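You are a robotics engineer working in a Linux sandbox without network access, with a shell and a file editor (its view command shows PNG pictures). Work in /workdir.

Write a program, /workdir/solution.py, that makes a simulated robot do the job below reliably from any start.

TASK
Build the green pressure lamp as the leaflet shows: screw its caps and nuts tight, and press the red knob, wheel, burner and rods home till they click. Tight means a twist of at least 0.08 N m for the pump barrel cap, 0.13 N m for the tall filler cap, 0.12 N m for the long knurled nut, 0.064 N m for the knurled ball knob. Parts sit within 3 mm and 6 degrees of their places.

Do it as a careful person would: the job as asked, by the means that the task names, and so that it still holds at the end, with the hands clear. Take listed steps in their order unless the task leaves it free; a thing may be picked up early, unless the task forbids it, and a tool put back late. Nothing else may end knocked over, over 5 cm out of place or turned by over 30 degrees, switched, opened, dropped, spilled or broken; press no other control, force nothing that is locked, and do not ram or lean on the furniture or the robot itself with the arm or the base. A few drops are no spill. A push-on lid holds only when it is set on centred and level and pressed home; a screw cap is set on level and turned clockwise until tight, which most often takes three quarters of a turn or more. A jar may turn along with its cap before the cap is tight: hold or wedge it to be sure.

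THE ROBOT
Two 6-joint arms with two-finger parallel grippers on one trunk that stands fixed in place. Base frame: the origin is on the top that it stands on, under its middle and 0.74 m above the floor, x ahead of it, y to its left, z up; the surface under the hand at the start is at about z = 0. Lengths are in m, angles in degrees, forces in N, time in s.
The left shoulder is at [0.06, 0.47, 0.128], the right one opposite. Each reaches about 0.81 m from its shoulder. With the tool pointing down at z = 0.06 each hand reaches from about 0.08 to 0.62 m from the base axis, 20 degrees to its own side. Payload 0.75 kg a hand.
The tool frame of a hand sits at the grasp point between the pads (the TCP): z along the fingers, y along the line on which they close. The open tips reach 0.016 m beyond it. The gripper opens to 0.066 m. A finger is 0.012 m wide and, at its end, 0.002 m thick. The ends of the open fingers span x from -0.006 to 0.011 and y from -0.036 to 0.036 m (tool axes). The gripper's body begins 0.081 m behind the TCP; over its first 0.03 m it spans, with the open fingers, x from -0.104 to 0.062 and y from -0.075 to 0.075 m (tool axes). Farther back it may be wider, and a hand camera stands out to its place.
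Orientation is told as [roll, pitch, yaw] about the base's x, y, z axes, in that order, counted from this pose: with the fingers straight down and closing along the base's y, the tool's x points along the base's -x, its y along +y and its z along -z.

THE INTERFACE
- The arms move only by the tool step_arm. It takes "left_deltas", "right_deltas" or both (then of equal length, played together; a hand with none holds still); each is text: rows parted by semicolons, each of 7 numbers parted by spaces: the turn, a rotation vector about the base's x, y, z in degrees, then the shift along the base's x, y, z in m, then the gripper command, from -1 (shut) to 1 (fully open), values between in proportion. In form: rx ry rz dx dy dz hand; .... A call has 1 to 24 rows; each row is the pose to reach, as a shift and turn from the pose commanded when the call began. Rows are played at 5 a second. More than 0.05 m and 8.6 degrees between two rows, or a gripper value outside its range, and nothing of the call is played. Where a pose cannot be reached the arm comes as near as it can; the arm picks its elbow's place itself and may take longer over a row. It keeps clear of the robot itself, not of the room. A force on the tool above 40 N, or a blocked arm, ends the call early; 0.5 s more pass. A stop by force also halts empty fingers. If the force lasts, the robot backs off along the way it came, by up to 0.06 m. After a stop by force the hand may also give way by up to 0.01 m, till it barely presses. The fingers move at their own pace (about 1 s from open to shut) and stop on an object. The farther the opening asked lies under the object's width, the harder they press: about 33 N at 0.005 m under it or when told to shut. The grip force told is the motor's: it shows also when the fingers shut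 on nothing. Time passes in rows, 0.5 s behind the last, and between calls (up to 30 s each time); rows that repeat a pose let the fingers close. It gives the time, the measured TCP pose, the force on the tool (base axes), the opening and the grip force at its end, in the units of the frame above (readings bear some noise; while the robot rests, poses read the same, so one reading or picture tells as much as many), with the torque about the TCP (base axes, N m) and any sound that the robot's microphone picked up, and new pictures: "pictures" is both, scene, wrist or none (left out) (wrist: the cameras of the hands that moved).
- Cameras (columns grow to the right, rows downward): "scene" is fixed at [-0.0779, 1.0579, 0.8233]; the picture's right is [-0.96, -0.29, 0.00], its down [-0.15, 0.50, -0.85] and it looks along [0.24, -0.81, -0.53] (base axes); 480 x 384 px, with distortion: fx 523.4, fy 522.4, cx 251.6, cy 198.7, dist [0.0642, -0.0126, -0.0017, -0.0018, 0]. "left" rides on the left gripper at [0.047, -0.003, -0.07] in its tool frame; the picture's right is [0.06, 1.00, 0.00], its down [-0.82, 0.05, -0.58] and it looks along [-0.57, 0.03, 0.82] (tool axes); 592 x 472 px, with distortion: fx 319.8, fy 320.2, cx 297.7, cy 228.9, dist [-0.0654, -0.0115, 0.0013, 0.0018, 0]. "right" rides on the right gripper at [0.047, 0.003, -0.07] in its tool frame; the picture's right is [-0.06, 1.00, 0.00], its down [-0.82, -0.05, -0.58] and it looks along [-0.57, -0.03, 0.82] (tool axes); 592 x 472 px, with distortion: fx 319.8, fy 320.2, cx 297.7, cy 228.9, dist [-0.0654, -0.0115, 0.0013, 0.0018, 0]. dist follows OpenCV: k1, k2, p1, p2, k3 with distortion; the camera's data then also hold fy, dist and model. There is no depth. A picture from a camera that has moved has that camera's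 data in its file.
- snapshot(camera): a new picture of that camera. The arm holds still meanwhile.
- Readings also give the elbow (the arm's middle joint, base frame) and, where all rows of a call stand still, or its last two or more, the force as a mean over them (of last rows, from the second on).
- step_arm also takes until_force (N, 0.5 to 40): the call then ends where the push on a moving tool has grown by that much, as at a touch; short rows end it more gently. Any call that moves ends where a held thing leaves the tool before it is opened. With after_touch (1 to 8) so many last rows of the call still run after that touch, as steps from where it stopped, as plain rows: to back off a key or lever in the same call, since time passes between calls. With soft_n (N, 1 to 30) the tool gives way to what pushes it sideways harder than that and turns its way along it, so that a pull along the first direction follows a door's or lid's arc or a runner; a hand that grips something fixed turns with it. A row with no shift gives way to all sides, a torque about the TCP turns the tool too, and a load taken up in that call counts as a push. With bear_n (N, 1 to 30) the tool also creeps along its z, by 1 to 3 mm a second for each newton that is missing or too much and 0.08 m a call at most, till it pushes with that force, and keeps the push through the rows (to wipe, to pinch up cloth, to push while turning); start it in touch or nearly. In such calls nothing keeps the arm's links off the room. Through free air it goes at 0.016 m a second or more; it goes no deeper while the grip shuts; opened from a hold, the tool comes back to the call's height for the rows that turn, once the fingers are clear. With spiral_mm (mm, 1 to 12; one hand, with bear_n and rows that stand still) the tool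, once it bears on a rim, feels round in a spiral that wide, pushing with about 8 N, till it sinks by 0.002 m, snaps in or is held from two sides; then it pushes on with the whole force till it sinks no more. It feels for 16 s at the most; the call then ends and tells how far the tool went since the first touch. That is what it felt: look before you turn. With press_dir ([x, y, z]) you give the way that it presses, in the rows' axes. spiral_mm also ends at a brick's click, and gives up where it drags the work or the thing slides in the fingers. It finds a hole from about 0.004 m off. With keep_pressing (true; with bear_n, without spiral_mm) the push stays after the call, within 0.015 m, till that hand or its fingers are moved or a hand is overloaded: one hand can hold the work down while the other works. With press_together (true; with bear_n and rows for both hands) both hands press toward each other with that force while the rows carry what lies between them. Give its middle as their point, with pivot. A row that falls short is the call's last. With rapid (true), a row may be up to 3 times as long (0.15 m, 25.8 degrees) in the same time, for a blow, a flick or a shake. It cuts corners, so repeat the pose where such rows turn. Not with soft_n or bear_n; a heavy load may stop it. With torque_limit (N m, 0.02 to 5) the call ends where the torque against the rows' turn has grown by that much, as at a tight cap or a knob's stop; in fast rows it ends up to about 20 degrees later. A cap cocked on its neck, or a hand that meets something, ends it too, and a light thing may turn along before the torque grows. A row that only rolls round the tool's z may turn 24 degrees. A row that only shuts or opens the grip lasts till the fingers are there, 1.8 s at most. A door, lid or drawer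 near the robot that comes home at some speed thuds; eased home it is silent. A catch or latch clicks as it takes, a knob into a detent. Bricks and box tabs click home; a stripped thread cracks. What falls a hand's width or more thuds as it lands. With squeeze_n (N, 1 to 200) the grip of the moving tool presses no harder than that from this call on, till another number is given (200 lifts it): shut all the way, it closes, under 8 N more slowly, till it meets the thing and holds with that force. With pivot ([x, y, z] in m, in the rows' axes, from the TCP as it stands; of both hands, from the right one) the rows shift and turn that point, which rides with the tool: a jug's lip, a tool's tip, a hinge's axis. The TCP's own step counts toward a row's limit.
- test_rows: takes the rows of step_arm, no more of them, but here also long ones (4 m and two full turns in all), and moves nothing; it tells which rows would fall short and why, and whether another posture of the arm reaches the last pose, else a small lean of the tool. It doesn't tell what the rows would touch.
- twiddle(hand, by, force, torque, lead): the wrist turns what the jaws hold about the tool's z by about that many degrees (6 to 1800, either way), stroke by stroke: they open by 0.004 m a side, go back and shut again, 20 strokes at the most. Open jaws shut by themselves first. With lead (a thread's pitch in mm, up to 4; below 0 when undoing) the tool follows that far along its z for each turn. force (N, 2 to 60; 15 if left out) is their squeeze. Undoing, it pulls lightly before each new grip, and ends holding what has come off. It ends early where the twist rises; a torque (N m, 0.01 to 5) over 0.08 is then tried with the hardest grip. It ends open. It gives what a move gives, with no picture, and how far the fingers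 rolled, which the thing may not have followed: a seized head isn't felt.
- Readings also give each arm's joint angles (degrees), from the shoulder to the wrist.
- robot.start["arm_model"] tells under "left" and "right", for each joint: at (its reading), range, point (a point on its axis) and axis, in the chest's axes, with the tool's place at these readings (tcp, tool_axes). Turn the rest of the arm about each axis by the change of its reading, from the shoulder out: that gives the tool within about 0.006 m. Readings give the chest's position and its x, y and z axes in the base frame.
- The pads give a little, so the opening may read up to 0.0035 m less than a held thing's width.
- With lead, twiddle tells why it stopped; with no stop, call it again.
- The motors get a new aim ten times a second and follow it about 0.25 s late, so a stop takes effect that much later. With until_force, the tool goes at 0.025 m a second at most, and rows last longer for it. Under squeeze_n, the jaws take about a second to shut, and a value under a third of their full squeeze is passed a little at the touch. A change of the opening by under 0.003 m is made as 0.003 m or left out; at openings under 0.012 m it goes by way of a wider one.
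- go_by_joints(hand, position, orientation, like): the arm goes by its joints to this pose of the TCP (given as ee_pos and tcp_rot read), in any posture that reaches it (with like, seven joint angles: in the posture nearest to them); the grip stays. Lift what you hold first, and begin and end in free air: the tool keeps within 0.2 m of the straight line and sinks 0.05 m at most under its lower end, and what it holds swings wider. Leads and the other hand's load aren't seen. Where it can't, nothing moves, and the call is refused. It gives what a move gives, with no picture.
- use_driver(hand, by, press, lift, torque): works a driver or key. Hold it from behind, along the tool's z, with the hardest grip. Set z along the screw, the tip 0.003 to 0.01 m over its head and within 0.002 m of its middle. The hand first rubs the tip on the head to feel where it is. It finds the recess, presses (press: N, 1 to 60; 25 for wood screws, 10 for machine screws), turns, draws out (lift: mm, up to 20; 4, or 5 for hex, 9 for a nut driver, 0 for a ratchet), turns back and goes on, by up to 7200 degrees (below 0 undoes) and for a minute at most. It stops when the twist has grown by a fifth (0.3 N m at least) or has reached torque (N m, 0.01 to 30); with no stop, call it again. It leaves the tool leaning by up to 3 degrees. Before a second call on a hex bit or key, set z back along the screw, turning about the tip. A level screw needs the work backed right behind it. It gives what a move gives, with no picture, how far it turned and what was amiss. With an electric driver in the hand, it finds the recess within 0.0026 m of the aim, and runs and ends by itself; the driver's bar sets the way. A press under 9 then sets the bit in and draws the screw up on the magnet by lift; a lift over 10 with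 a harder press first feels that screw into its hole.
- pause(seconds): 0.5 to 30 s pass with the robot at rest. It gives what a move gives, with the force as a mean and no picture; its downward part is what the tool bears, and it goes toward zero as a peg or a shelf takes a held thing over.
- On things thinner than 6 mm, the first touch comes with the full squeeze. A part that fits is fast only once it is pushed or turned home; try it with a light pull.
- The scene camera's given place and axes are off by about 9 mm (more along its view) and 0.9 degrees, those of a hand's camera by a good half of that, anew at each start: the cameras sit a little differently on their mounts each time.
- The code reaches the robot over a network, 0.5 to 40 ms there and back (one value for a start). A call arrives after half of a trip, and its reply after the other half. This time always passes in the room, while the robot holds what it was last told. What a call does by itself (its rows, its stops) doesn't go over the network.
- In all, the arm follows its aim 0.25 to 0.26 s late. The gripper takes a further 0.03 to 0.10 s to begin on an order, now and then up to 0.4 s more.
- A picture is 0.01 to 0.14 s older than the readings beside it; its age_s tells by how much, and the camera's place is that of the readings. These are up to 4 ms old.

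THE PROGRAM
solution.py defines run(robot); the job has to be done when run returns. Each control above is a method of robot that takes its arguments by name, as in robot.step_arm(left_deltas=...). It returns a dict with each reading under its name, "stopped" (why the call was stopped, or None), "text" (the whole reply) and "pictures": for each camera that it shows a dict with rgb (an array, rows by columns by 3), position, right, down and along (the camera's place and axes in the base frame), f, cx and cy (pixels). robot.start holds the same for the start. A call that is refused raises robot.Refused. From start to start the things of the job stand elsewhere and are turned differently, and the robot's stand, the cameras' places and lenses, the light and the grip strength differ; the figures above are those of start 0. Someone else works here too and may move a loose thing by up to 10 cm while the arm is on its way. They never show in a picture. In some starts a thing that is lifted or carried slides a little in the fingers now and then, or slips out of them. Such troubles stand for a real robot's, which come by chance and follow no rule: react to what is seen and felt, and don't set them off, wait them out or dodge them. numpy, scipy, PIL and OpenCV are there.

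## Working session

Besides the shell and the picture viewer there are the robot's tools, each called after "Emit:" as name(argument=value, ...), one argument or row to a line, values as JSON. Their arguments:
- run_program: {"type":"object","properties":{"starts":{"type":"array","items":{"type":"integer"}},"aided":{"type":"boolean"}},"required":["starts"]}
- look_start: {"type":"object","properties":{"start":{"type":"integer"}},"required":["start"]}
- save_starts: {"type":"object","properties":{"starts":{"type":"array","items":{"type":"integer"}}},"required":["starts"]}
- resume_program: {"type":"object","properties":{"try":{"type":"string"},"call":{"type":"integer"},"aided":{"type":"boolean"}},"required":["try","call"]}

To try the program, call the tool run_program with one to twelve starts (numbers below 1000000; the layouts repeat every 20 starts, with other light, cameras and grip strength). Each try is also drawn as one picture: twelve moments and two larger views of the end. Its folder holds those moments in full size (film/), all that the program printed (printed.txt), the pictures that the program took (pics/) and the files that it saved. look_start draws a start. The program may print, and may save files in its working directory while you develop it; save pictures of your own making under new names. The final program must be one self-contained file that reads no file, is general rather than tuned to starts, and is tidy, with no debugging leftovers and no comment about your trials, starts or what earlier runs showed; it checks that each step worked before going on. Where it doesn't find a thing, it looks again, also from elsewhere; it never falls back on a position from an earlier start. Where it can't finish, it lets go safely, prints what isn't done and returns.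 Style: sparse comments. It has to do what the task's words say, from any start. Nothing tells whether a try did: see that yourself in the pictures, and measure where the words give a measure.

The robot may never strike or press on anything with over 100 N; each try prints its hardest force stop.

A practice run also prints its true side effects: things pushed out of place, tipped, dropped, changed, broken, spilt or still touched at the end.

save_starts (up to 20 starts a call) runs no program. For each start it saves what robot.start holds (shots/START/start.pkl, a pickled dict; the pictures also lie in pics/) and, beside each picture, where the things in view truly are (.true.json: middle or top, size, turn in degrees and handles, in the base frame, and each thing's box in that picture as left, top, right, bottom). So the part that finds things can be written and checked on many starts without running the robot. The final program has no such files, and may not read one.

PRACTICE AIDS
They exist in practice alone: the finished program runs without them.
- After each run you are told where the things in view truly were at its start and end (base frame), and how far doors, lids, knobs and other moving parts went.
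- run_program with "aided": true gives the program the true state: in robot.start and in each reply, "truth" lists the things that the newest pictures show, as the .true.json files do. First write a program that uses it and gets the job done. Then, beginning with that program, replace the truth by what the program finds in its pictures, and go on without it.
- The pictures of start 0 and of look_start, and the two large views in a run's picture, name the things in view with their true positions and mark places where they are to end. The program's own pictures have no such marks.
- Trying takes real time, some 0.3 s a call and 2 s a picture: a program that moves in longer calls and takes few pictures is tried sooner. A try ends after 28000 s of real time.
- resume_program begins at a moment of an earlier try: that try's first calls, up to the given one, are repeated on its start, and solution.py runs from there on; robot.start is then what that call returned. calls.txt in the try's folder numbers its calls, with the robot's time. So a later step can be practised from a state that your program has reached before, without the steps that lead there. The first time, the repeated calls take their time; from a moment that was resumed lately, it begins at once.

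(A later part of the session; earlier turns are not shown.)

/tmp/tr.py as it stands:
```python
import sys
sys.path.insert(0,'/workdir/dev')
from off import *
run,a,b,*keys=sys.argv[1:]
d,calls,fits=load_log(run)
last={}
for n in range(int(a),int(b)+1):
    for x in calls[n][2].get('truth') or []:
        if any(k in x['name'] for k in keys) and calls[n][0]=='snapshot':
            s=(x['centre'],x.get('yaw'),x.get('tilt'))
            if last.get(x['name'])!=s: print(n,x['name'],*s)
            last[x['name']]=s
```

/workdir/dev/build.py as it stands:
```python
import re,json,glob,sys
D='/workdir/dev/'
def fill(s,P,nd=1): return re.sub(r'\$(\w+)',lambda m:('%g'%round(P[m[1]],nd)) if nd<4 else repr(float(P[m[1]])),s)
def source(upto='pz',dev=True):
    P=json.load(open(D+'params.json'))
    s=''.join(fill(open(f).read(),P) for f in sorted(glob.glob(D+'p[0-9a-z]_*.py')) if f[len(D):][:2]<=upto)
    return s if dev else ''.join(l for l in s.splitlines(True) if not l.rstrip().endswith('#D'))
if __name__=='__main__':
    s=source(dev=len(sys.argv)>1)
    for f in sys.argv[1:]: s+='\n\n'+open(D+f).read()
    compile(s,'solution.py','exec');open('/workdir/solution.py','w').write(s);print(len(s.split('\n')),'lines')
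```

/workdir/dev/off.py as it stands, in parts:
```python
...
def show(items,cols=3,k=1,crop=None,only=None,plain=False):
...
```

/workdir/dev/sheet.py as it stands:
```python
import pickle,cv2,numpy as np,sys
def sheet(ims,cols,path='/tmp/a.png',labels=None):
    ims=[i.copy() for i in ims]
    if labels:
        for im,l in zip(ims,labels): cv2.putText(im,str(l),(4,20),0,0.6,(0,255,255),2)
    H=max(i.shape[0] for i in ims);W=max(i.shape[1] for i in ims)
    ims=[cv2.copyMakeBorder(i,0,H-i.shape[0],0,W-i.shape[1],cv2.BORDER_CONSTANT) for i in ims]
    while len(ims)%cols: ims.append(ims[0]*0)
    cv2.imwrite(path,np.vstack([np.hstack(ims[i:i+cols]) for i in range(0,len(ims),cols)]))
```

```bash
cd /workdir/dev && python /tmp/tr.py 015_start54 1790 2125 twin "burner plate" | awk '{print}' | tail -32; echo; python /tmp/tr.py 015_start42 2000 2135 twin "burner plate" hood| tail -14; for s in 41 53 42 54; do R=015 /tmp/seg $s ball | grep "stroke" | awk '{printf "%s/%s ", $5, $8}' | sed 's/|[^ ]*//g'; echo; done
```

```text
1802 burner plate [0.353, -0.081, 0.128] -97.0 0
1802 twin-mantle burner [0.34, -0.079, 0.204] -96.0 0
1821 burner plate [0.353, -0.081, 0.128] -96.0 0
1859 burner plate [0.352, -0.081, 0.128] -96.0 0
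1869 burner plate [0.353, -0.081, 0.128] -96.0 0
1959 burner plate [0.352, -0.081, 0.128] -96.0 0
1975 burner plate [0.353, -0.081, 0.128] -96.0 0
1992 burner plate [0.352, -0.081, 0.128] -96.0 0
1992 twin-mantle burner [0.347, -0.082, 0.223] -107.0 7
2003 twin-mantle burner [0.354, -0.078, 0.229] 168.0 6
2014 twin-mantle burner [0.347, -0.071, 0.213] -178.0 7
2031 burner plate [0.353, -0.08, 0.128] -96.0 0
2031 twin-mantle burner [0.348, -0.075, 0.212] -145.0 20
2041 twin-mantle burner [0.348, -0.072, 0.213] -177.0 6
2051 burner plate [0.352, -0.08, 0.128] -96.0 0
2051 twin-mantle burner [0.349, -0.085, 0.232] 109.0 12
2080 burner plate [0.356, -0.082, 0.128] -100.0 0
2080 twin-mantle burner [0.351, -0.083, 0.204] 105.0 15
2105 burner plate [0.356, -0.082, 0.128] -101.0 0
2121 burner plate [0.357, -0.083, 0.128] -102.0 0
2121 twin-mantle burner [0.35, -0.085, 0.204] 102.0 13
2124 twin-mantle burner [0.351, -0.085, 0.204] 103.0 14

2048 twin-mantle burner [0.347, -0.024, 0.204] -95.0 0
2059 green enamel hood [0.362, -0.025, 0.244] -79.0 0
2059 twin-mantle burner [0.348, -0.024, 0.204] -95.0 0
2070 burner plate [0.362, -0.026, 0.128] -95.0 0
2070 green enamel hood [0.361, -0.025, 0.244] -79.0 0
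2081 green enamel hood [0.362, -0.024, 0.244] -78.0 0
2092 green enamel hood [0.361, -0.027, 0.244] -79.0 0
2092 twin-mantle burner [0.348, -0.024, 0.205] -96.0 0
2102 green enamel hood [0.363, -0.025, 0.244] -79.0 0
2102 twin-mantle burner [0.349, -0.023, 0.205] -99.0 0
2117 green enamel hood [0.361, -0.026, 0.244] -78.0 0
2117 twin-mantle burner [0.349, -0.021, 0.205] -110.0 0
2131 green enamel hood [0.362, -0.025, 0.244] -78.0 0
2131 twin-mantle burner [0.349, -0.021, 0.205] -107.0 0
0.00/265.1 0.01/264.9 0.01/264.7 0.00/264.3 0.00/264.1 0.01/263.9 0.01/263.7 0.01/263.4 0.01/263.2 0.00/263.0 0.01/262.7 0.00/262.5 0.01/262.2 0.01/261.9 0.01/261.7 0.00/261.4 0.00/261.2 0.01/260.9 0.03/260.7 0.00/260.4 0.00/260.2 0.00/260.0 0.00/259.7 0.12/259.4 0.18/259.3 
0.01/265.5 0.00/265.3 0.01/265.1 0.01/264.9 0.00/264.7 0.01/264.5 0.01/264.3 0.01/264.1 0.00/263.9 0.00/263.7 0.00/263.4 0.00/263.3 0.00/263.0 0.01/262.8 0.01/262.6 0.00/262.4 0.03/262.2 0.00/261.9 0.00/261.6 0.00/261.5 0.01/261.2 0.00/261.0 0.00/260.8 0.00/260.6 0.00/260.4 0.00/260.2 0.00/259.9 0.01/259.8 0.00/259.5 0.26/259.5 
0.01/265.0 0.01/264.9 0.00/264.7 0.00/264.4 0.01/264.3 0.00/264.1 0.00/263.9 0.01/263.6 0.00/263.5 0.00/263.2 0.00/263.0 0.00/262.9 0.01/262.7 0.02/262.3 0.01/262.2 0.00/261.9 0.00/261.8 0.01/261.6 0.00/261.3 0.00/261.2 0.01/261.0 0.00/260.8 0.00/260.6 0.00/260.3 0.00/260.2 0.00/259.9 0.03/261.0 0.00/260.8 0.12/260.6 0.21/260.5 
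0.01/265.0 0.00/264.8 0.03/264.5 0.00/264.3 0.01/263.9 0.01/263.7 0.04/263.3 0.01/263.1 0.02/262.7 0.00/262.5 0.02/262.1 0.00/261.8 0.03/261.6 0.00/261.2 0.01/260.9 0.00/260.6 0.00/260.4 0.02/259.7 0.04/259.7 0.00/259.7 0.00/259.7 0.02/259.7 0.00/259.7 0.02/259.7 0.14/259.7 0.11/259.8 0.16/259.8 
```

```bash
cd /workdir/dev && R=015 /tmp/seg 44 "ring" | awk -F/ '$1>=1596 && $1<=1628' | grep -E "fit|observe" | cut -c1-140; cat > /tmp/v.py <<'E'
from off import *
show([('015_start44',[1599,1600,1604,1605,1627,1628])],cols=3,k=1)
E
OMP_NUM_THREADS=1 PYTHONPATH=$PYTHONPATH:. python /tmp/v.py
```

```text
1596/1616   fit r1595 21 0.44 [1602] cam 0.8 
1596/1616   fit l1596 21 0.55 [439] cam 0.1 
1596/1616   fit r1595 ['finger', 'finger'] 0.62 [50] cam 0.1 
1596/1616   fit r1595l1596 ['ring'] 0.55 [93, 424] cam 0.1 ring 1.1
1596/1616   fit r1595l1596 ['ring'] 0.55 [92, 424] cam 0.1 ring 1.1
1596/1616   fit r1595l1596 ['ring'] 0.56 [92, 424] cam 0.1 ring 1.1
1596/1616    observe ring True (110.9 328.1 59.2|-0.1 0.4 -0.4) local (1.5 52.2 18.4|137.6 104.9 12.9)
1600/1624   fit r1599 21 0.46 [1485] cam 0.0 
1600/1624   fit l1600 21 0.17 [87] cam 0.1 
1600/1624   fit l1600 18 0.00 [] cam 0.0 
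1600/1624   fit l1600 21 0.30 [83] cam 2.2 
1600/1624   fit l1600 21 0.41 [80] cam 4.8 
1600/1624   fit l1600 21 0.41 [80] cam 4.7 
1600/1624   fit l1600 21 0.38 [58] cam 12.2 
1600/1624   fit l1600 21 0.37 [59] cam 14.6 
1600/1624   fit l1600 21 0.45 [91] cam 34.2 
1600/1624   fit r1599 ['finger', 'finger'] 0.33 [55] cam 0.0 
1600/1624   fit r1599l1600 ['ring'] 0.57 [291, 424] cam 0.0 
1600/1624   fit r1599l1600 ['ring'] 0.57 [291, 424] cam 0.0 
1600/1624   fit r1599l1600 ['ring'] 0.56 [291, 424] cam 0.0 
1600/1624    observe ring True (-51.5 170.1 32.6|-0.1 -0.2 -179.9) local (1.5 52.3 18.4|137.6 104.8 13.0)
1605/1627   fit r1604 21 0.45 [1482] cam 0.0 
1605/1627   fit l1605 21 0.14 [75] cam 0.0 
1605/1627   fit l1605 18 0.00 [] cam 0.0 
1605/1627   fit l1605 21 0.33 [76] cam 3.6 
1605/1627   fit l1605 21 0.35 [76] cam 3.2 
1605/1627   fit l1605 21 0.40 [78] cam 5.1 
1605/1627   fit l1605 21 0.41 [78] cam 5.0 
1605/1627   fit l1605 21 0.49 [41] cam 12.4 
1605/1627   fit r1604 ['finger', 'finger'] 0.36 [67] cam 0.0 
1605/1627   fit r1604l1605 ['ring'] 0.54 [292, 423] cam 10.6 ring 3.0
1605/1627   fit r1604l1605 ['ring'] 0.54 [294, 403] cam 11.1 ring 2.9
1605/1627   fit r1604l1605 ['ring'] 0.51 [284, 364] cam 4.7 ring 1.6
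1605/1627    observe ring True (-61.7 175.4 21.2|-1.6 4.3 -179.8) local (1.4 52.3 18.5|137.8 104.9 12.8)
1610/1630   fit r1609 21 0.19 [1465] cam 1.3 tank 2.4 plate 2.4 baffle 2.4 generator 2.3 plunger 2.3 rod 1 2.5 rod 2 2.2 rod 3 2.5 rod 4 2.3
1610/1630   fit r1609 18 0.16 [1204] cam 0.1 tank 0.9 plate 0.9 baffle 0.9 generator 0.8 plunger 0.8 rod 1 1.0 rod 2 0.7 rod 3 1.1 rod 4 0.9
1610/1630   fit r1609 21 0.21 [1462] cam 1.3 tank 1.7 plate 1.7 baffle 1.7 generator 1.7 plunger 1.7 rod 1 1.8 rod 2 1.6 rod 3 2.0 rod 4 1.7
1610/1630   fit r1609 21 0.19 [1465] cam 0.9 tank 2.4 plate 2.4 baffle 2.4 generator 2.3 plunger 2.3 rod 1 2.5 rod 2 2.2 rod 3 2.6 rod 4 2.4
1610/1630   fit r1609 21 0.18 [1465] cam 1.7 tank 2.6 plate 2.6 baffle 2.6 generator 2.6 plunger 2.6 rod 1 2.7 rod 2 2.5 rod 3 2.7 rod 4 2.6
1610/1630   fit r1609 21 0.18 [1465] cam 2.5 tank 2.8 plate 2.8 baffle 2.8 generator 2.8 plunger 2.8 rod 1 2.8 rod 2 2.8 rod 3 2.9 rod 4 2.8
1610/1630   fit r1609 21 0.18 [1465] cam 2.5 tank 2.8 plate 2.8 baffle 2.8 generator 2.8 plunger 2.8 rod 1 2.8 rod 2 2.8 rod 3 2.9 rod 4 2.8
1610/1630   fit r1609 21 0.22 [1446] cam 3.8 tank 3.3 plate 3.3 baffle 3.3 generator 3.2 plunger 3.0 rod 1 3.2 rod 2 3.0 rod 3 3.5 rod 4 3.3
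1610/1630   fit l1610 21 0.43 [68] cam 2.0 
1610/1630   fit l1610 18 0.00 [] cam 0.0 
1610/1630   fit l1610 21 0.43 [68] cam 2.5 
1610/1630   fit r1609 ['finger', 'finger'] 0.13 [50] cam 0.0 
1610/1630   fit r1609l1610 ['ring'] 0.54 [265, 422] cam 2.1 ring 0.9
1610/1630   fit r1609l1610 ['ring'] 0.53 [265, 422] cam 2.0 ring 0.8
1610/1630   fit r1609l1610 ['ring'] 0.53 [265, 422] cam 2.0 ring 0.8
1610/1630    observe ring True (-50.3 170.8 21.8|0.8 -0.2 179.9) local (1.3 52.3 18.4|137.8 104.9 12.7)
1628/1645   fit r1627 21 0.19 [1449] cam 0.8 tank 1.2 plate 1.2 baffle 1.2 generator 1.4 rod 1 0.7 rod 2 1.0 rod 3 1.9 rod 4 2.0 wheel 1.6 s
1628/1645   fit r1627 18 0.16 [1175] cam 0.1 tank 1.4 plate 1.4 baffle 1.4 generator 1.7 plunger 1.0 rod 1 0.6 rod 2 1.6 rod 3 1.6 rod 4 2.2
1628/1645   fit r1627 21 0.21 [1463] cam 1.9 tank 1.9 plate 1.9 baffle 1.9 generator 1.8 plunger 2.0 rod 1 2.2 rod 2 1.7 rod 3 2.1 rod 4 1.7
1628/1645   fit r1627 21 0.19 [1449] cam 1.3 tank 1.3 plate 1.3 baffle 1.3 generator 1.7 plunger 1.3 rod 1 0.6 rod 2 2.0 rod 3 1.2 rod 4 2.2
1628/1645   fit r1627 21 0.19 [1449] cam 2.3 tank 2.7 plate 2.7 baffle 2.7 generator 3.2 plunger 2.6 rod 1 1.8 rod 2 3.3 rod 3 2.4 rod 4 3.6
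1628/1645   fit r1627 21 0.18 [1449] cam 3.2 tank 3.7 plate 3.7 baffle 3.7 generator 4.1 plunger 3.4 rod 1 2.8 rod 2 4.2 rod 3 3.4 rod 4 4.6
1628/1645   fit r1627 21 0.18 [1449] cam 3.2 tank 3.7 plate 3.7 baffle 3.7 generator 4.1 plunger 3.4 rod 1 2.8 rod 2 4.2 rod 3 3.4 rod 4 4.6
1628/1645   fit r1627 21 0.18 [1449] cam 3.3 tank 3.8 plate 3.7 baffle 3.8 generator 4.2 plunger 3.5 rod 1 2.8 rod 2 4.2 rod 3 3.5 rod 4 4.7
1628/1645   fit l1628 21 0.38 [99] cam 0.9 
1628/1645   fit l1628 18 0.00 [] cam 0.0 
1628/1645   fit l1628 21 0.40 [99] cam 1.2 
1628/1645   fit r1627l1628 ['ring'] 0.51 [108, 313] cam 0.5 ring 1.6
1628/1645   fit r1627l1628 ['ring'] 0.51 [103, 304] cam 0.2 ring 1.9
1628/1645   fit r1627l1628 ['ring'] 0.51 [97, 301] cam 0.1 ring 2.0
1628/1645    observe ring True (-47.7 169.4 6.5|1.6 -3.4 179.1) local (-47.7 169.4 6.5|1.6 -3.4 179.1)
```

View /tmp/a.png

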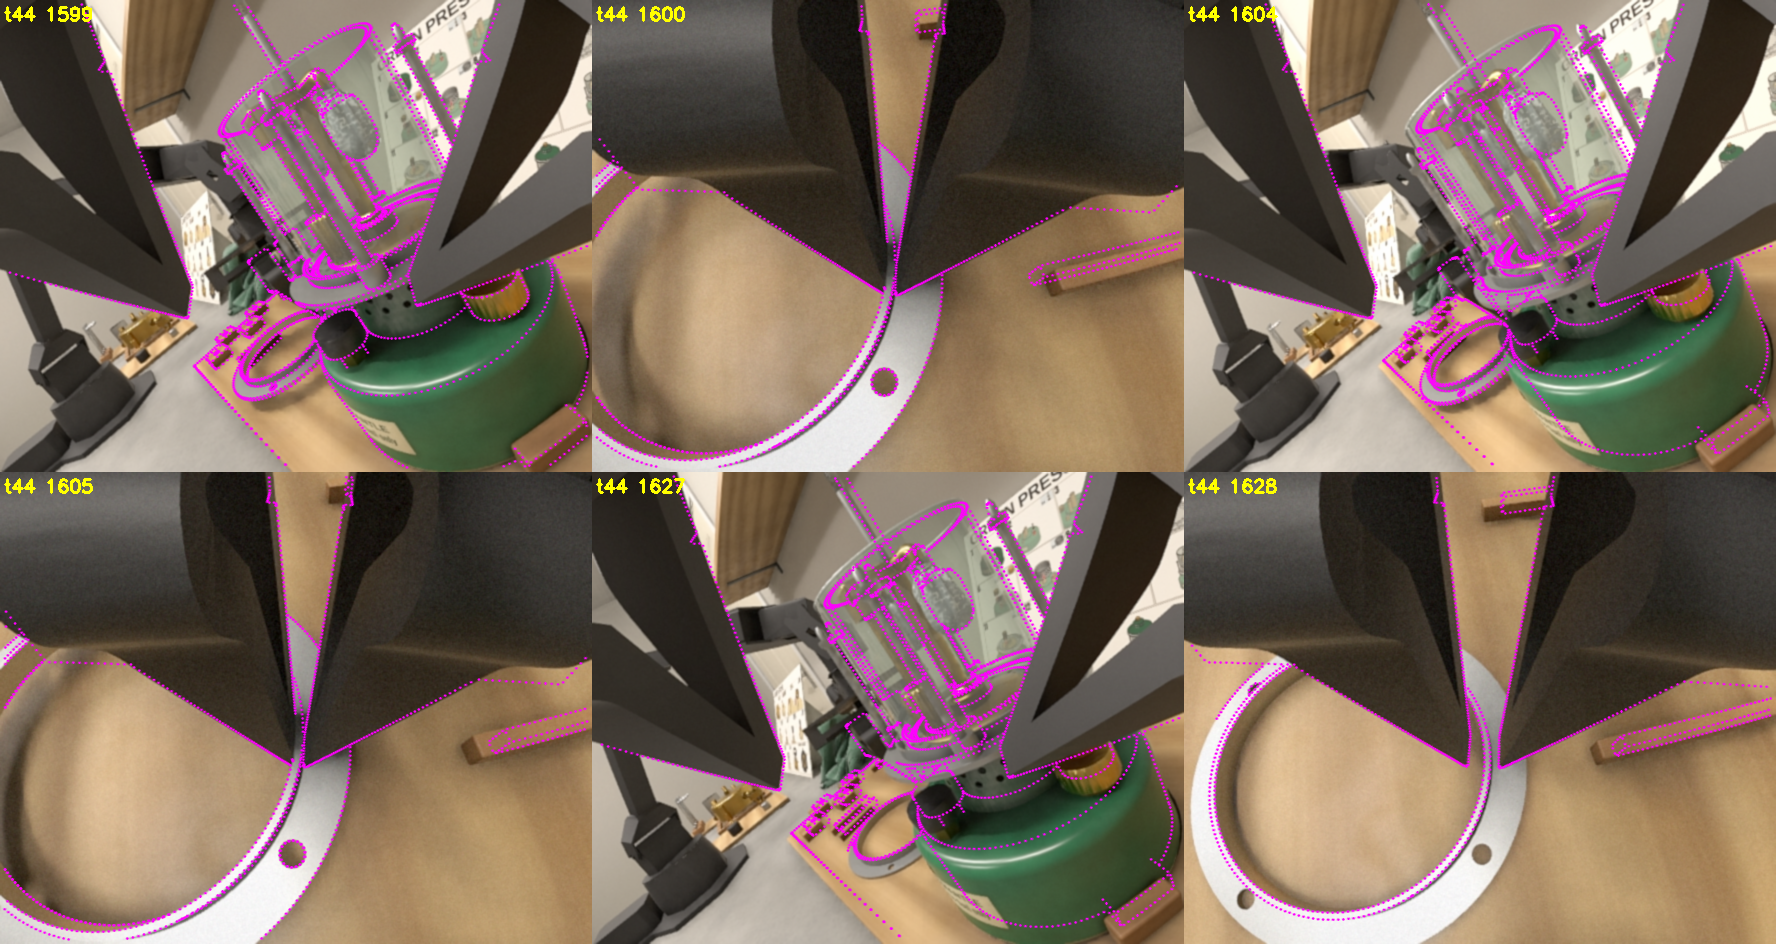

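```bash
cd /workdir/dev; wc -l p*.py; cat p0_head.py p1_shapes.py p2_models.py; cat params.json | head -c 3000
```

```text
   101 p0_head.py
   117 p1_shapes.py
    97 p2_models.py
   185 p3_view.py
   225 p4_arm.py
   204 p5_world.py
   185 p6_find.py
   241 p7_plan.py
   124 p8_survey.py
   273 p9_grasp.py
   291 pa_hands.py
    87 pb_job.py
  2130 total
"""Builds the green pressure lamp with two arms, guided by their hand cameras."""
import contextlib
import copy
import itertools

import cv2
import numpy as np
from scipy.linalg import block_diag
from scipy.spatial import ConvexHull, cKDTree
from scipy.spatial.transform import Rotation

cv2.setNumThreads(1)
MM = 1e-3
DEG = np.pi / 180
X, Y, Z = np.eye(3)
norm = np.linalg.norm


class Trouble(Exception):
    """A step went wrong; it may be tried again."""


# ---------------------------------------------------------------- poses (4 x 4, metres and radians)

def rot(v):
    return cv2.Rodrigues(np.asarray(v, float))[0]


def rotvec(R):
    return Rotation.from_matrix(R).as_rotvec()


def frame(t=(0, 0, 0), R=None):
    T = np.eye(4)
    T[:3, 3] = t
    if R is not None:
        T[:3, :3] = R
    return T


def spot(x, y, z, yaw=0.0):
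    """A level pose, from millimetres and degrees."""
    return frame(np.array([x, y, z]) * MM, rot(Z * yaw * DEG))


def inv(T):
    return frame(-T[:3, :3].T @ T[:3, 3], T[:3, :3].T)


def apply(T, P):
    return np.asarray(P) @ T[:3, :3].T + T[:3, 3]


def nudge(T, d):
    """T shifted by d[:3] and turned about its own origin by d[3:], in the outer axes."""
    return frame(T[:3, 3] + d[:3], rot(d[3:]) @ T[:3, :3])


def gap(A, B):
    """The nudge that takes B to A."""
    return np.r_[A[:3, 3] - B[:3, 3], rotvec(A[:3, :3] @ B[:3, :3].T)]


def shifted(T, v):
    return frame(T[:3, 3] + v, T[:3, :3])


def unit(v):
    return v / np.maximum(norm(v, axis=-1, keepdims=True), 1e-12)


def heading(angle):
    return np.array([np.cos(angle), np.sin(angle), 0.0])


def swing(a, b):
    """The shortest rotation from direction a to direction b."""
    c = np.cross(a, b)
    return rot(unit(c) * np.arctan2(norm(c), a @ b))


def wrap(a, period=2 * np.pi):
    return (a + period / 2) % period - period / 2


def lever(p):
    """Turns a nudge about the point p into the same nudge about the origin."""
    L = np.eye(6)
    L[:3, 3:] = np.cross(np.eye(3), p)
    return L


def carry(T):
    """Turns a nudge in the frame T, about its origin, into one in the outer frame."""
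    return lever(T[:3, 3]) @ np.kron(np.eye(2), T[:3, :3])


def spread(shift, turn):
    """A covariance, from deviations in millimetres and degrees."""
    return np.diag(np.r_[np.ones(3) * shift * MM, np.ones(3) * turn * DEG] ** 2)


# ---------------------------------------------------------------- shapes (given in millimetres)

GREY, WOOD, BLOCK, GREEN, BRASS, DARK, RED, STEEL, WHITE, GLASS, HOLE, FINGER, MATT, BODY, ANY = range(15)


class Lathe:
    """A surface of revolution. A third number in a (radius, height) pair sets the stuff from there on."""

    def __init__(self, stuff, profile, at=(0, 0, 0), axis=Z, holes=()):
        self.stuff = np.array([(stuff := p[2] if len(p) > 2 else stuff) for p in profile])
        self.r, self.z = np.array([p[:2] for p in profile], float).T * MM
        self.T = frame(np.array(at) * MM, swing(Z, unit(np.array(axis, float))))
        self.holes = np.array(holes, float).reshape(-1, 3) * MM
        self.dr, self.dz = np.diff(self.r), np.diff(self.z)
        bend = np.abs(wrap(np.diff(np.arctan2(self.dz, self.dr))))
        sharp = np.r_[True, (bend > 40 * DEG) | (np.diff(self.stuff[:-1]) != 0), True]
        self.rims = np.flatnonzero(sharp & (self.r > 0.5 * MM))
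        self.folds = np.flatnonzero(~sharp)
        self.middle = apply(self.T, Z * (self.z.min() + self.z.max()) / 2)
        self.size = np.hypot(self.r.max(), np.ptp(self.z) / 2)

    def points(self, tags):
        k, a = tags.T
        r, z = (np.interp(k, np.arange(len(v)), v) for v in (self.r, self.z))
        return apply(self.T, np.c_[r * np.cos(a), r * np.sin(a), z])

    def cloud(self, pitch):
        rings = [k + j / n for k, length in enumerate(np.hypot(self.dr, self.dz))
                 for n in [int(length / pitch + 0.999)] for j in range(n)] + [len(self.dr)]
        counts = 1 + (6.3 * np.interp(rings, np.arange(len(self.r)), self.r) / pitch + 0.5).astype(int)
        return self.points(np.array([(k, 2 * np.pi * j / n) for k, n in zip(rings, counts) for j in range(n)]))

    def edges(self, eye, pitch):
        """Tags and tangents of points on the rims and on the outline as seen from eye."""
        eye = apply(inv(self.T), eye)
        far, toward = np.hypot(eye[0], eye[1]) + 1e-9, np.arctan2(eye[1], eye[0])
        flat = np.abs(self.dz) < 1e-9
        graze = (self.r[:-1] * self.dz + (eye[2] - self.z[:-1]) * self.dr) / (far * np.where(flat, 1e-12, self.dz))
        graze = np.arccos(np.clip(graze, -1, 1))
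        tags, ways = [np.zeros((0, 2))], [np.zeros((0, 3))]
        for k in (*self.rims, *self.folds):
            a = np.linspace(-np.pi, np.pi, max(10, int(6.3 * self.r[k] / pitch)), endpoint=False)
            if k in self.folds:
                facing = [(np.abs(a) < graze[j]) == (self.dz[j] > -1e-9) for j in (k - 1, k)]
                a = a[facing[0] != facing[1]]
            a = a + toward
            tags.append(np.c_[np.full(len(a), k), a])
            ways.append(np.c_[-np.sin(a), np.cos(a), 0 * a])
        for k in np.flatnonzero((graze > 0) & (graze < np.pi)):
            n = int(np.hypot(self.dr[k], self.dz[k]) / pitch + 0.6)
            for a in (toward - graze[k], toward + graze[k]):
                tags.append(np.c_[k + (np.arange(n) + 0.5) / max(n, 1), np.full(n, a)])
                ways.append(np.tile(unit(self.dr[k] * heading(a) + self.dz[k] * Z), (n, 1)))
        return np.vstack(tags), np.vstack(ways) @ self.T[:3, :3].T

    def hit(self, eye, rays):
        o, d = apply(inv(self.T), eye), rays @ self.T[:3, :3]
        flat = np.abs(self.dz) < 1e-9
        slope = self.dr / np.where(flat, 1, self.dz)
        r0, dz = self.r[:-1] + slope * (o[2] - self.z[:-1]), d[:, 2:]
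        across, ahead = 1 - dz ** 2, d[:, :2] @ o[:2, None]
        a, b = across - (slope * dz) ** 2, ahead - r0 * slope * dz
        with np.errstate(all='ignore'):
            root = np.sqrt(b * b - a * (o[:2] @ o[:2] - r0 ** 2))
            t = np.where(flat, (self.z[:-1] - o[2]) / dz, np.stack([(-b - root) / a, (-b + root) / a]))
            r = np.sqrt(o[:2] @ o[:2] + 2 * t * ahead + t * t * across)
            s = np.where(flat, (r - self.r[:-1]) / self.dr, (o[2] + t * dz - self.z[:-1]) / self.dz)
            t = np.where((s >= 0) & (s <= 1) & (t > 0), t, np.inf)
            for x, y, radius in self.holes:
                t[np.hypot(o[0] + t * d[:, :1] - x, o[1] + t * d[:, 1:2] - y) < radius] = np.inf
        t = t.min(0)
        return t.min(1), self.stuff[t.argmin(1)]


class Hull:
    """A convex solid."""

    def __init__(self, stuff, corners):
        self.stuff, self.corners = np.array([stuff]), np.array(corners, float) * MM
        hull = ConvexHull(self.corners)
        planes, self.planes = hull.equations, np.unique(hull.equations.round(6), axis=0)
        self.lines = np.array([np.delete(hull.simplices[i], k) for i, k in np.ndindex(hull.neighbors.shape)
                               if i < hull.neighbors[i, k]
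                               and planes[i, :3] @ planes[hull.neighbors[i, k], :3] < 0.95])
        self.middle = (self.corners.min(0) + self.corners.max(0)) / 2
        self.size = norm(self.corners - self.middle, axis=1).max()

    def points(self, tags):
        a, b = (self.corners[tags[:, k].astype(int)] for k in (0, 1))
        return a + (b - a) * tags[:, 2:]

    def cloud(self, pitch):
        return np.vstack([self.corners, self.points(self.edges(None, pitch)[0])])

    def edges(self, eye, pitch):
        way = self.corners[self.lines[:, 1]] - self.corners[self.lines[:, 0]]
        n = np.clip(norm(way, axis=1) / pitch, 1, 70).astype(int)
        along = np.concatenate([(np.arange(k) + 0.5) / k for k in n])
        return np.c_[np.repeat(self.lines, n, 0), along], np.repeat(unit(way), n, 0)

    def hit(self, eye, rays):
        rate = rays @ self.planes[:, :3].T + 1e-12
        t = -(self.planes[:, :3] @ eye + self.planes[:, 3]) / rate
        enter, leave = np.where(rate < 0, t, 0).max(1), np.where(rate > 0, t, np.inf).min(1)
        return np.where((enter < leave) & (enter > 0), enter, np.inf), np.repeat(self.stuff, len(rays))


def box(stuff, x, y, z0, z1, length, width, yaw=0.0):
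    corners = itertools.product((-length / 2, length / 2), (-width / 2, width / 2), (z0, z1))
    return Hull(stuff, np.array(list(corners)) @ rot(Z * yaw * DEG).T + [x, y, 0])


def holder(x, y, radius, side=32.0, top=26.0):
    """A wooden block with a socket in it."""
    return [box(BLOCK, x, y, 12, top, side, side), Lathe(ANY, [(radius, top + 0.05), (0, top + 0.05)], (x, y, 0))]



# ---------------------------------------------------------------- the kit
# The board's frame: z = 0 on the table, the tank's seat at x = y = 0. A part's frame sits at its foot.

BOARD_TOP = 12.0
BOSSES = [(sx * $bo_d, sy * $bo_d) for sx, sy in ((1, -1), (-1, -1), (1, 1), (-1, 1))]
ROD_RACK = [(4, 385), (-29, 340), (-62, 385), (-95, 340)]
BURNER_RACK, STRAINER_RACK, PEG = (-5, -170), (-10, -375), (-85, -130)


def tube(outer, inner, top, x, y):
    return Lathe(BRASS, [(outer, 56), (outer, top), (inner, top, HOLE), (0, top)], (x, y, 0))


def can(stuff, radius, height, hole=0.0):
    return [Lathe(stuff, [(0, 0), (radius, 0), (radius, height), *[(hole, height, HOLE)] * (hole > 0), (0, height)])]


def bore(stuff, radius, height, x, y):
    return Lathe(stuff, [(radius, height), (radius, 0)], (x, y, 0))


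SHAPES = {
    'board': [box(WOOD, $bx, 0, 11.5, BOARD_TOP, $bl, $bw),
              *holder(*BURNER_RACK, $bb_r), *holder(-10, -255, $gb_r), *holder(-10, -315, $pb_r),
              *holder(*STRAINER_RACK, $sb_r), *[shape for at in ROD_RACK for shape in holder(*at, $rb_r)],
              Lathe(BLOCK, [($peg_r, 12), ($peg_r, $peg_z), (0, $peg_z)], (*PEG, 0)),
              *[box(BLOCK, *$cl_d * heading(a * DEG)[:2], 12, $cl_z, $cl_w, $cl_l, a) for a in (0, $cl_a, -$cl_a)],
              *[box(BLOCK, x, y + side * 0.205 * length, 12, 22, length, $rail_w)
                for x, y, length in ((110, 330, 127), (110, 175, 119), (-55, 262, 60)) for side in (-1, 1)]],
    'tank': [Lathe(GREEN, [($tR, 0), ($tR, $tz1), ($tR2, $tz2), ($tR3, $tz3), ($sR, $tz4), ($sR, $sz), (0, $sz)]),
             tube($ct_R, $ct_r, $ct_z, 0, 0), tube($st_R, $st_r, $st_z, -27, 0),
             tube($fn_R, $fn_r, $fn_z, 0, 58), tube($pn_R, $pn_r, $pn_z, 0, -58),
             Lathe(BRASS, [($v_R, 56), ($v_R, $v_z), ($v_r, $v_z, STEEL), ($v_r, $v_z2), (0, $v_z2)], (-58, 0, 0))],
    'plunger': [Lathe(ANY, [(0, 0), ($pg_R, 0), ($pg_R, $pg_c), ($pg_r, $pg_c, STEEL), ($pg_r, $pg_z0, BRASS),
                            ($pg_F, $pg_z0), ($pg_F, $pg_z1), ($pg_r, $pg_z1, STEEL), ($pg_r, $pg_h), (0, $pg_h)])],
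    'pump cap': can(BRASS, $pc_R, $pc_h, $pc_r),
    'knob': can(RED, $rk_R, $rk_h),
    'strainer': [Lathe(BRASS, [(0, 0), ($sn_b, 0), ($sn_b, $sn_z), ($sn_R, $sn_z), ($sn_R, $sn_h),
                               ($sn_r, $sn_h, ANY), (0, $sn_h)])],
    'wheel': can(DARK, $wh_R, $wh_h),
    'filler cap': can(BRASS, $fc_R, $fc_h),
    'collar': [Lathe(ANY, [($co_r, 0), ($co_R, 0), ($co_R, $co_h, STEEL), ($co_r, $co_h, ANY), ($co_r, 0)])],
    'plate': [Lathe(MATT, [($pl_c, 0), ($pl_R, 0), ($pl_R, $pl_t), ($pl_Ro, $pl_t), ($pl_Ro, $pl_h), ($pl_Ri, $pl_h),
                            ($pl_Ri, $pl_t), ($pl_c, $pl_t), ($pl_c, 0)], holes=[(-27, 0, $pl_s)]),
              bore(MATT, $pl_s, $pl_t, -27, 0),
              *[Lathe(MATT, [($bo_R, $pl_t), ($bo_R, $bo_h), ($bo_r, $bo_h, ANY), (0, $bo_h)], (*at, 0))
                for at in BOSSES]],
    'baffle': [Lathe(BRASS, [($bf_Ri, 0), ($bf_R, 0), ($bf_R, $bf_t), ($bf_Ro, $bf_z2), ($bf_Ro, $bf_h),
                             ($bf_Ri, $bf_h), ($bf_Ri, 0)], holes=[(-27, 0, $bf_s)]),
               bore(BRASS, $bf_s, $bf_z3, -27, 0)],
    'generator': [Lathe(BRASS, [(0, 0), ($ge_r, 0), ($ge_r, $ge_z0), ($ge_R, $ge_z0), ($ge_R, $ge_z1), ($ge_r, $ge_z1),
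                                ($ge_r, $ge_z2), ($ge_t, $ge_h), (0, $ge_h)])],
    'nut': [Lathe(BRASS, [(0, 0, HOLE), ($nu_b, 0, BRASS), ($nu_R, 0), ($nu_R, $nu_h), ($nu_r, $nu_h, HOLE), (0, $nu_h)])],
    'burner': [Lathe(BRASS, [(0, 0), ($bu_r0, 0), ($bu_r0, $bu_z0), ($bu_R, $bu_z0), ($bu_R, $bu_z1), ($bu_r, $bu_z1),
                             ($bu_r, $bu_zb + 2)]),
               Lathe(STEEL, [($bu_sr, $bu_zt - 2), ($bu_sr, $bu_h), (0, $bu_h)]),
               box(BRASS, $bu_x, 0, $bu_zb, $bu_zt, $bu_l, $bu_w),
               Lathe(BRASS, [(0, -$bu_ce), ($bu_cr, -$bu_ce), ($bu_cr, $bu_ce), (0, $bu_ce)], (0, 0, $bu_cz), Y),
               Lathe(BRASS, [(0, $bu_sz), ($bu_sR, $bu_sz), ($bu_sR, $bu_zb + 1)], (-27, 0, 0)),
               *[Lathe(WHITE, [(0, $bu_m0), (5, $bu_m1), ($bu_m2, $bu_m3), ($bu_mr, 56), ($bu_m4, 69), ($bu_m5, 75),
                               ($bu_cr, $bu_m6, BRASS), ($bu_cr, $bu_cz)], (0, side * $bu_cy, 0)) for side in (-1, 1)]],
    'rod': [Lathe(STEEL, [(0, 0), ($ro_r, 0), ($ro_r, $ro_z0), ($ro_R, $ro_z0), ($ro_R, $ro_z1), ($ro_r2, $ro_z1),
                          ($ro_r2, $ro_z2), ($ro_t, $ro_h), (0, $ro_h)])],
    'globe': [Lathe(GLASS, [($gl_r, 0), ($gl_R, 0), ($gl_R, $gl_h), ($gl_r, $gl_h), ($gl_r, 0)])],
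    'ring': [Lathe(MATT, [($rg_Ri, 0), ($rg_R, 0), ($rg_R, $rg_t), ($rg_Ro, $rg_t), ($rg_Ro, $rg_h), ($rg_Ri, $rg_h),
                           ($rg_Ri, 0)], holes=[(*at, $rg_r) for at in BOSSES]),
             *[bore(MATT, $rg_r, $rg_t, *at) for at in BOSSES]],
    'hood': [Lathe(GREEN, [(0, 0), ($hd_f, 0), ($hd_f, $hd_z0), ($hd_R, $hd_z0), ($hd_R, $hd_z1), ($hd_r1, $hd_z2), ($hd_r1, $hd_z3),
                           ($hd_r2, $hd_z3), ($hd_r2, $hd_z4), ($hd_r3, $hd_h), ($hd_r, $hd_h, HOLE), (0, $hd_h)])],
    'ball': [Lathe(BRASS, [(0, 0), ($ba_b, 0), ($ba_R0, 4), ($ba_R, 11), ($ba_R2, 17.5), ($ba_r, $ba_h), (0, $ba_h)])],
}
PARTS = ('plunger', 'pump cap', 'knob', 'strainer', 'wheel', 'filler cap', 'collar', 'plate', 'baffle', 'generator',
         'nut', 'burner', 'rod 1', 'rod 2', 'rod 3', 'rod 4', 'globe', 'ring', 'hood', 'ball')
REVERSIBLE = ('collar', 'globe')
LARGE = ('collar', 'plate', 'baffle', 'burner', 'globe', 'ring', 'hood')
HOMES = {'plate': spot(110, 175, 22), 'ring': spot(110, 330, 22), 'baffle': spot(-55, 262, 22),
         'generator': spot(-10, -255, 16), 'plunger': spot(-10, -315, 12), 'strainer': spot(*STRAINER_RACK, 14),
         'burner': spot(*BURNER_RACK, 15), **{f'rod {k + 1}': spot(*at, 12) for k, at in enumerate(ROD_RACK)}}
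ZONES = {'collar': ((-140, 110), (30, 220)), 'globe': ((60, -240), (180, -20)), 'hood': ((60, -400), (180, -280)),
         'burner': ((-70, -215), (40, -105)),
         **dict.fromkeys(('pump cap', 'knob', 'strainer', 'wheel', 'filler cap', 'nut', 'ball'), ((-235, -410), (120, 20)))}


def finger(side):
    """One finger in the tool's axes, as if shut: its blade, and the shoulder and carriage behind that."""
    blade = [($f_xf, $f_y0, $f_z), ($f_xb, $f_y0, $f_z), ($f_xf, $f_t, $f_z), ($f_xb, $f_t, $f_z),
             ($f_xf2, $f_yb, -40), ($f_xf2, $f_yo, -40), ($f_xb2, $f_yb, -40), ($f_xb2, $f_yo, -40)]
    shoulder = itertools.product((-24, $f_sx), (7, $f_sy), ($f_sz, -82))
    return [Hull(FINGER, np.array(blade) * [1, side, 1]), Hull(FINGER, np.array(list(shoulder)) * [1, side, 1])]


FINGERS = {side: finger(side) for side in (-1, 1)}
HAND = [box(BODY, 0, 0, -112, -72, 50, 152), box(BODY, -64, 0, -150, -80, 82, 50),
        box(BODY, 44, 0, -98, -66, 38, 26), box(BODY, 0, 0, -235, -112, 66, 66)]
FOREARM = [box(BODY, 0, 0, -30, 320, 56, 70)]
{
"ba_R": 12.61,
"ba_h": 22.27,
"ba_r": 8.04,
"bb_r": 6.3,
"bf_R": 36.85,
"bf_Ri": 9.57,
"bf_Ro": 12.87,
"bf_h": 10.57,
"bf_s": 6.69,
"bf_t": 1.13,
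"bf_z2": 2.77,
"bf_z3": 2.42,
"bl": 318.68,
"bo_R": 6.11,
"bo_d": 42.03,
"bo_h": 12.75,
"bo_r": 2.94,
"bu_R": 7.88,
"bu_cr": 2.94,
"bu_cy": 26.05,
"bu_cz": 92.7,
"bu_h": 156.66,
"bu_l": 42.4,
"bu_m0": 44.65,
"bu_m1": 46.11,
"bu_mr": 10.55,
"bu_r": 5.85,
"bu_r0": 5.81,
"bu_sR": 8.23,
"bu_sr": 2.94,
"bu_sz": 78.53,
"bu_w": 15.05,
"bu_x": -13.98,
"bu_z0": 10.67,
"bu_z1": 13.78,
"bu_zb": 89.44,
"bu_zt": 96.27,
"bw": 819.02,
"bx": 29.61,
"cl_a": 120.0,
"cl_d": 85.96,
"cl_l": 33.15,
"cl_w": 14.31,
"cl_z": 23.37,
"co_R": 40.09,
"co_h": 45.76,
"co_r": 38.2,
"ct_R": 8.79,
"ct_r": 5.94,
"ct_z": 123.12,
"f_t": 0.65,
"f_xb": -1.6,
"f_xb2": -21.43,
"f_xf": 8.68,
"f_xf2": 20.17,
"f_y0": -0.05,
"f_yb": 5.54,
"f_yo": 24.15,
"fc_R": 14.49,
"fc_h": 21.15,
"fn_R": 11.17,
"fn_r": 8.11,
"fn_z": 79.73,
"gb_r": 3.4,
"ge_R": 5.25,
"ge_h": 81.92,
"ge_r": 2.85,
"ge_t": 1.22,
"ge_z0": 11.59,
"ge_z1": 12.86,
"ge_z2": 76.84,
"gl_R": 49.2,
"gl_h": 99,
"gl_r": 46.51,
"hd_R": 65.42,
"hd_h": 52.7,
"hd_r": 3.89,
"hd_r1": 26,
"hd_r2": 28.96,
"hd_r3": 8.44,
"hd_z0": 8.0,
"hd_z1": 8.6,
"hd_z2": 24.6,
"hd_z3": 47.6,
"hd_z4": 48.3,
"nu_R": 10.3,
"nu_b": 6.0,
"nu_h": 30.0,
"nu_r": 3.3,
"pb_r": 8.04,
"pc_R": 13.5,
"pc_h": 14.12,
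"pc_r": 3.5,
"peg_r": 5.43,
"peg_z": 22.28,
"pg_F": 7.24,
"pg_R": 7.5,
"pg_c": 7.0,
"pg_h": 64.61,
"pg_r": 2.96,
"pg_z0": 32.95,
"pg_z1": 36.15,
"pl_R": 66.97,
"pl_Ri": 50.7,
"pl_Ro": 52.96,
"pl_c": 9.74,
"pl_h": 8.45,
"pl_s": 6.65,
"pl_t": 2.45,
"pn_R": 9.93,
"pn_r": 7.4,
"pn_z": 75.98,
"rail_l": 127.11,
"rail_w": 4.24,
"rail_y": 25.99,
"rb_r": 3.7,
"rg_R": 66.94,
"rg_Ri": 50.79,
"rg_Ro": 52.88,
"rg_h": 9.79,
"rg_r": 3.3,
"rg_t": 2.71,
"rk_R": 9.79,
"rk_h": 14.53,
"ro_R": 5.26,
"ro_h": 93.79,
"ro_r": 2.96,
"ro_r2": 2.33,
"ro_t": 0.85,
"ro_z0": 81.8,
"ro_z1": 84.8,
"ro_z2": 90.86,
"sR": 33.99,
"sb_r": 8.05,
"sn_R": 10.45,
"sn_b": 7.28,
"sn_h": 20.1,
"sn_r": 7.38,
"sn_z": 13.01,
"st_R": 5.77,
"st_r": 3.09,
"st_z": 126.01,
"sz": 68.66,
"tR": 78.1,
"tR2": 77.22,
"tR3": 75.61,
"tz1": 52.0,
"tz2": 57.58,
"tz3": 60.59,
"tz4": 61.2,
"v_R": 7.46,
"v_r": 3.31,
"v_z": 76.02,
"v_z2": 83.98,
"wh_R": 14.14,
"wh_h": 12.79,
"f_z": 15.29,
"f_sx": 24.5,
"f_sy": 28.0,
"f_sz": -41.0,
"bu_ce": 25.78,
"ba_b": 7.39,
"bu_m2": 8.59,
"bu_m3": 50.01,
"bu_m4": 10.94,
"bu_m5": 8.9,
"bu_m6": 78.57,
"ba_R0": 10.79,
"ba_R2": 12.02,
"hd_f": 44
}
```

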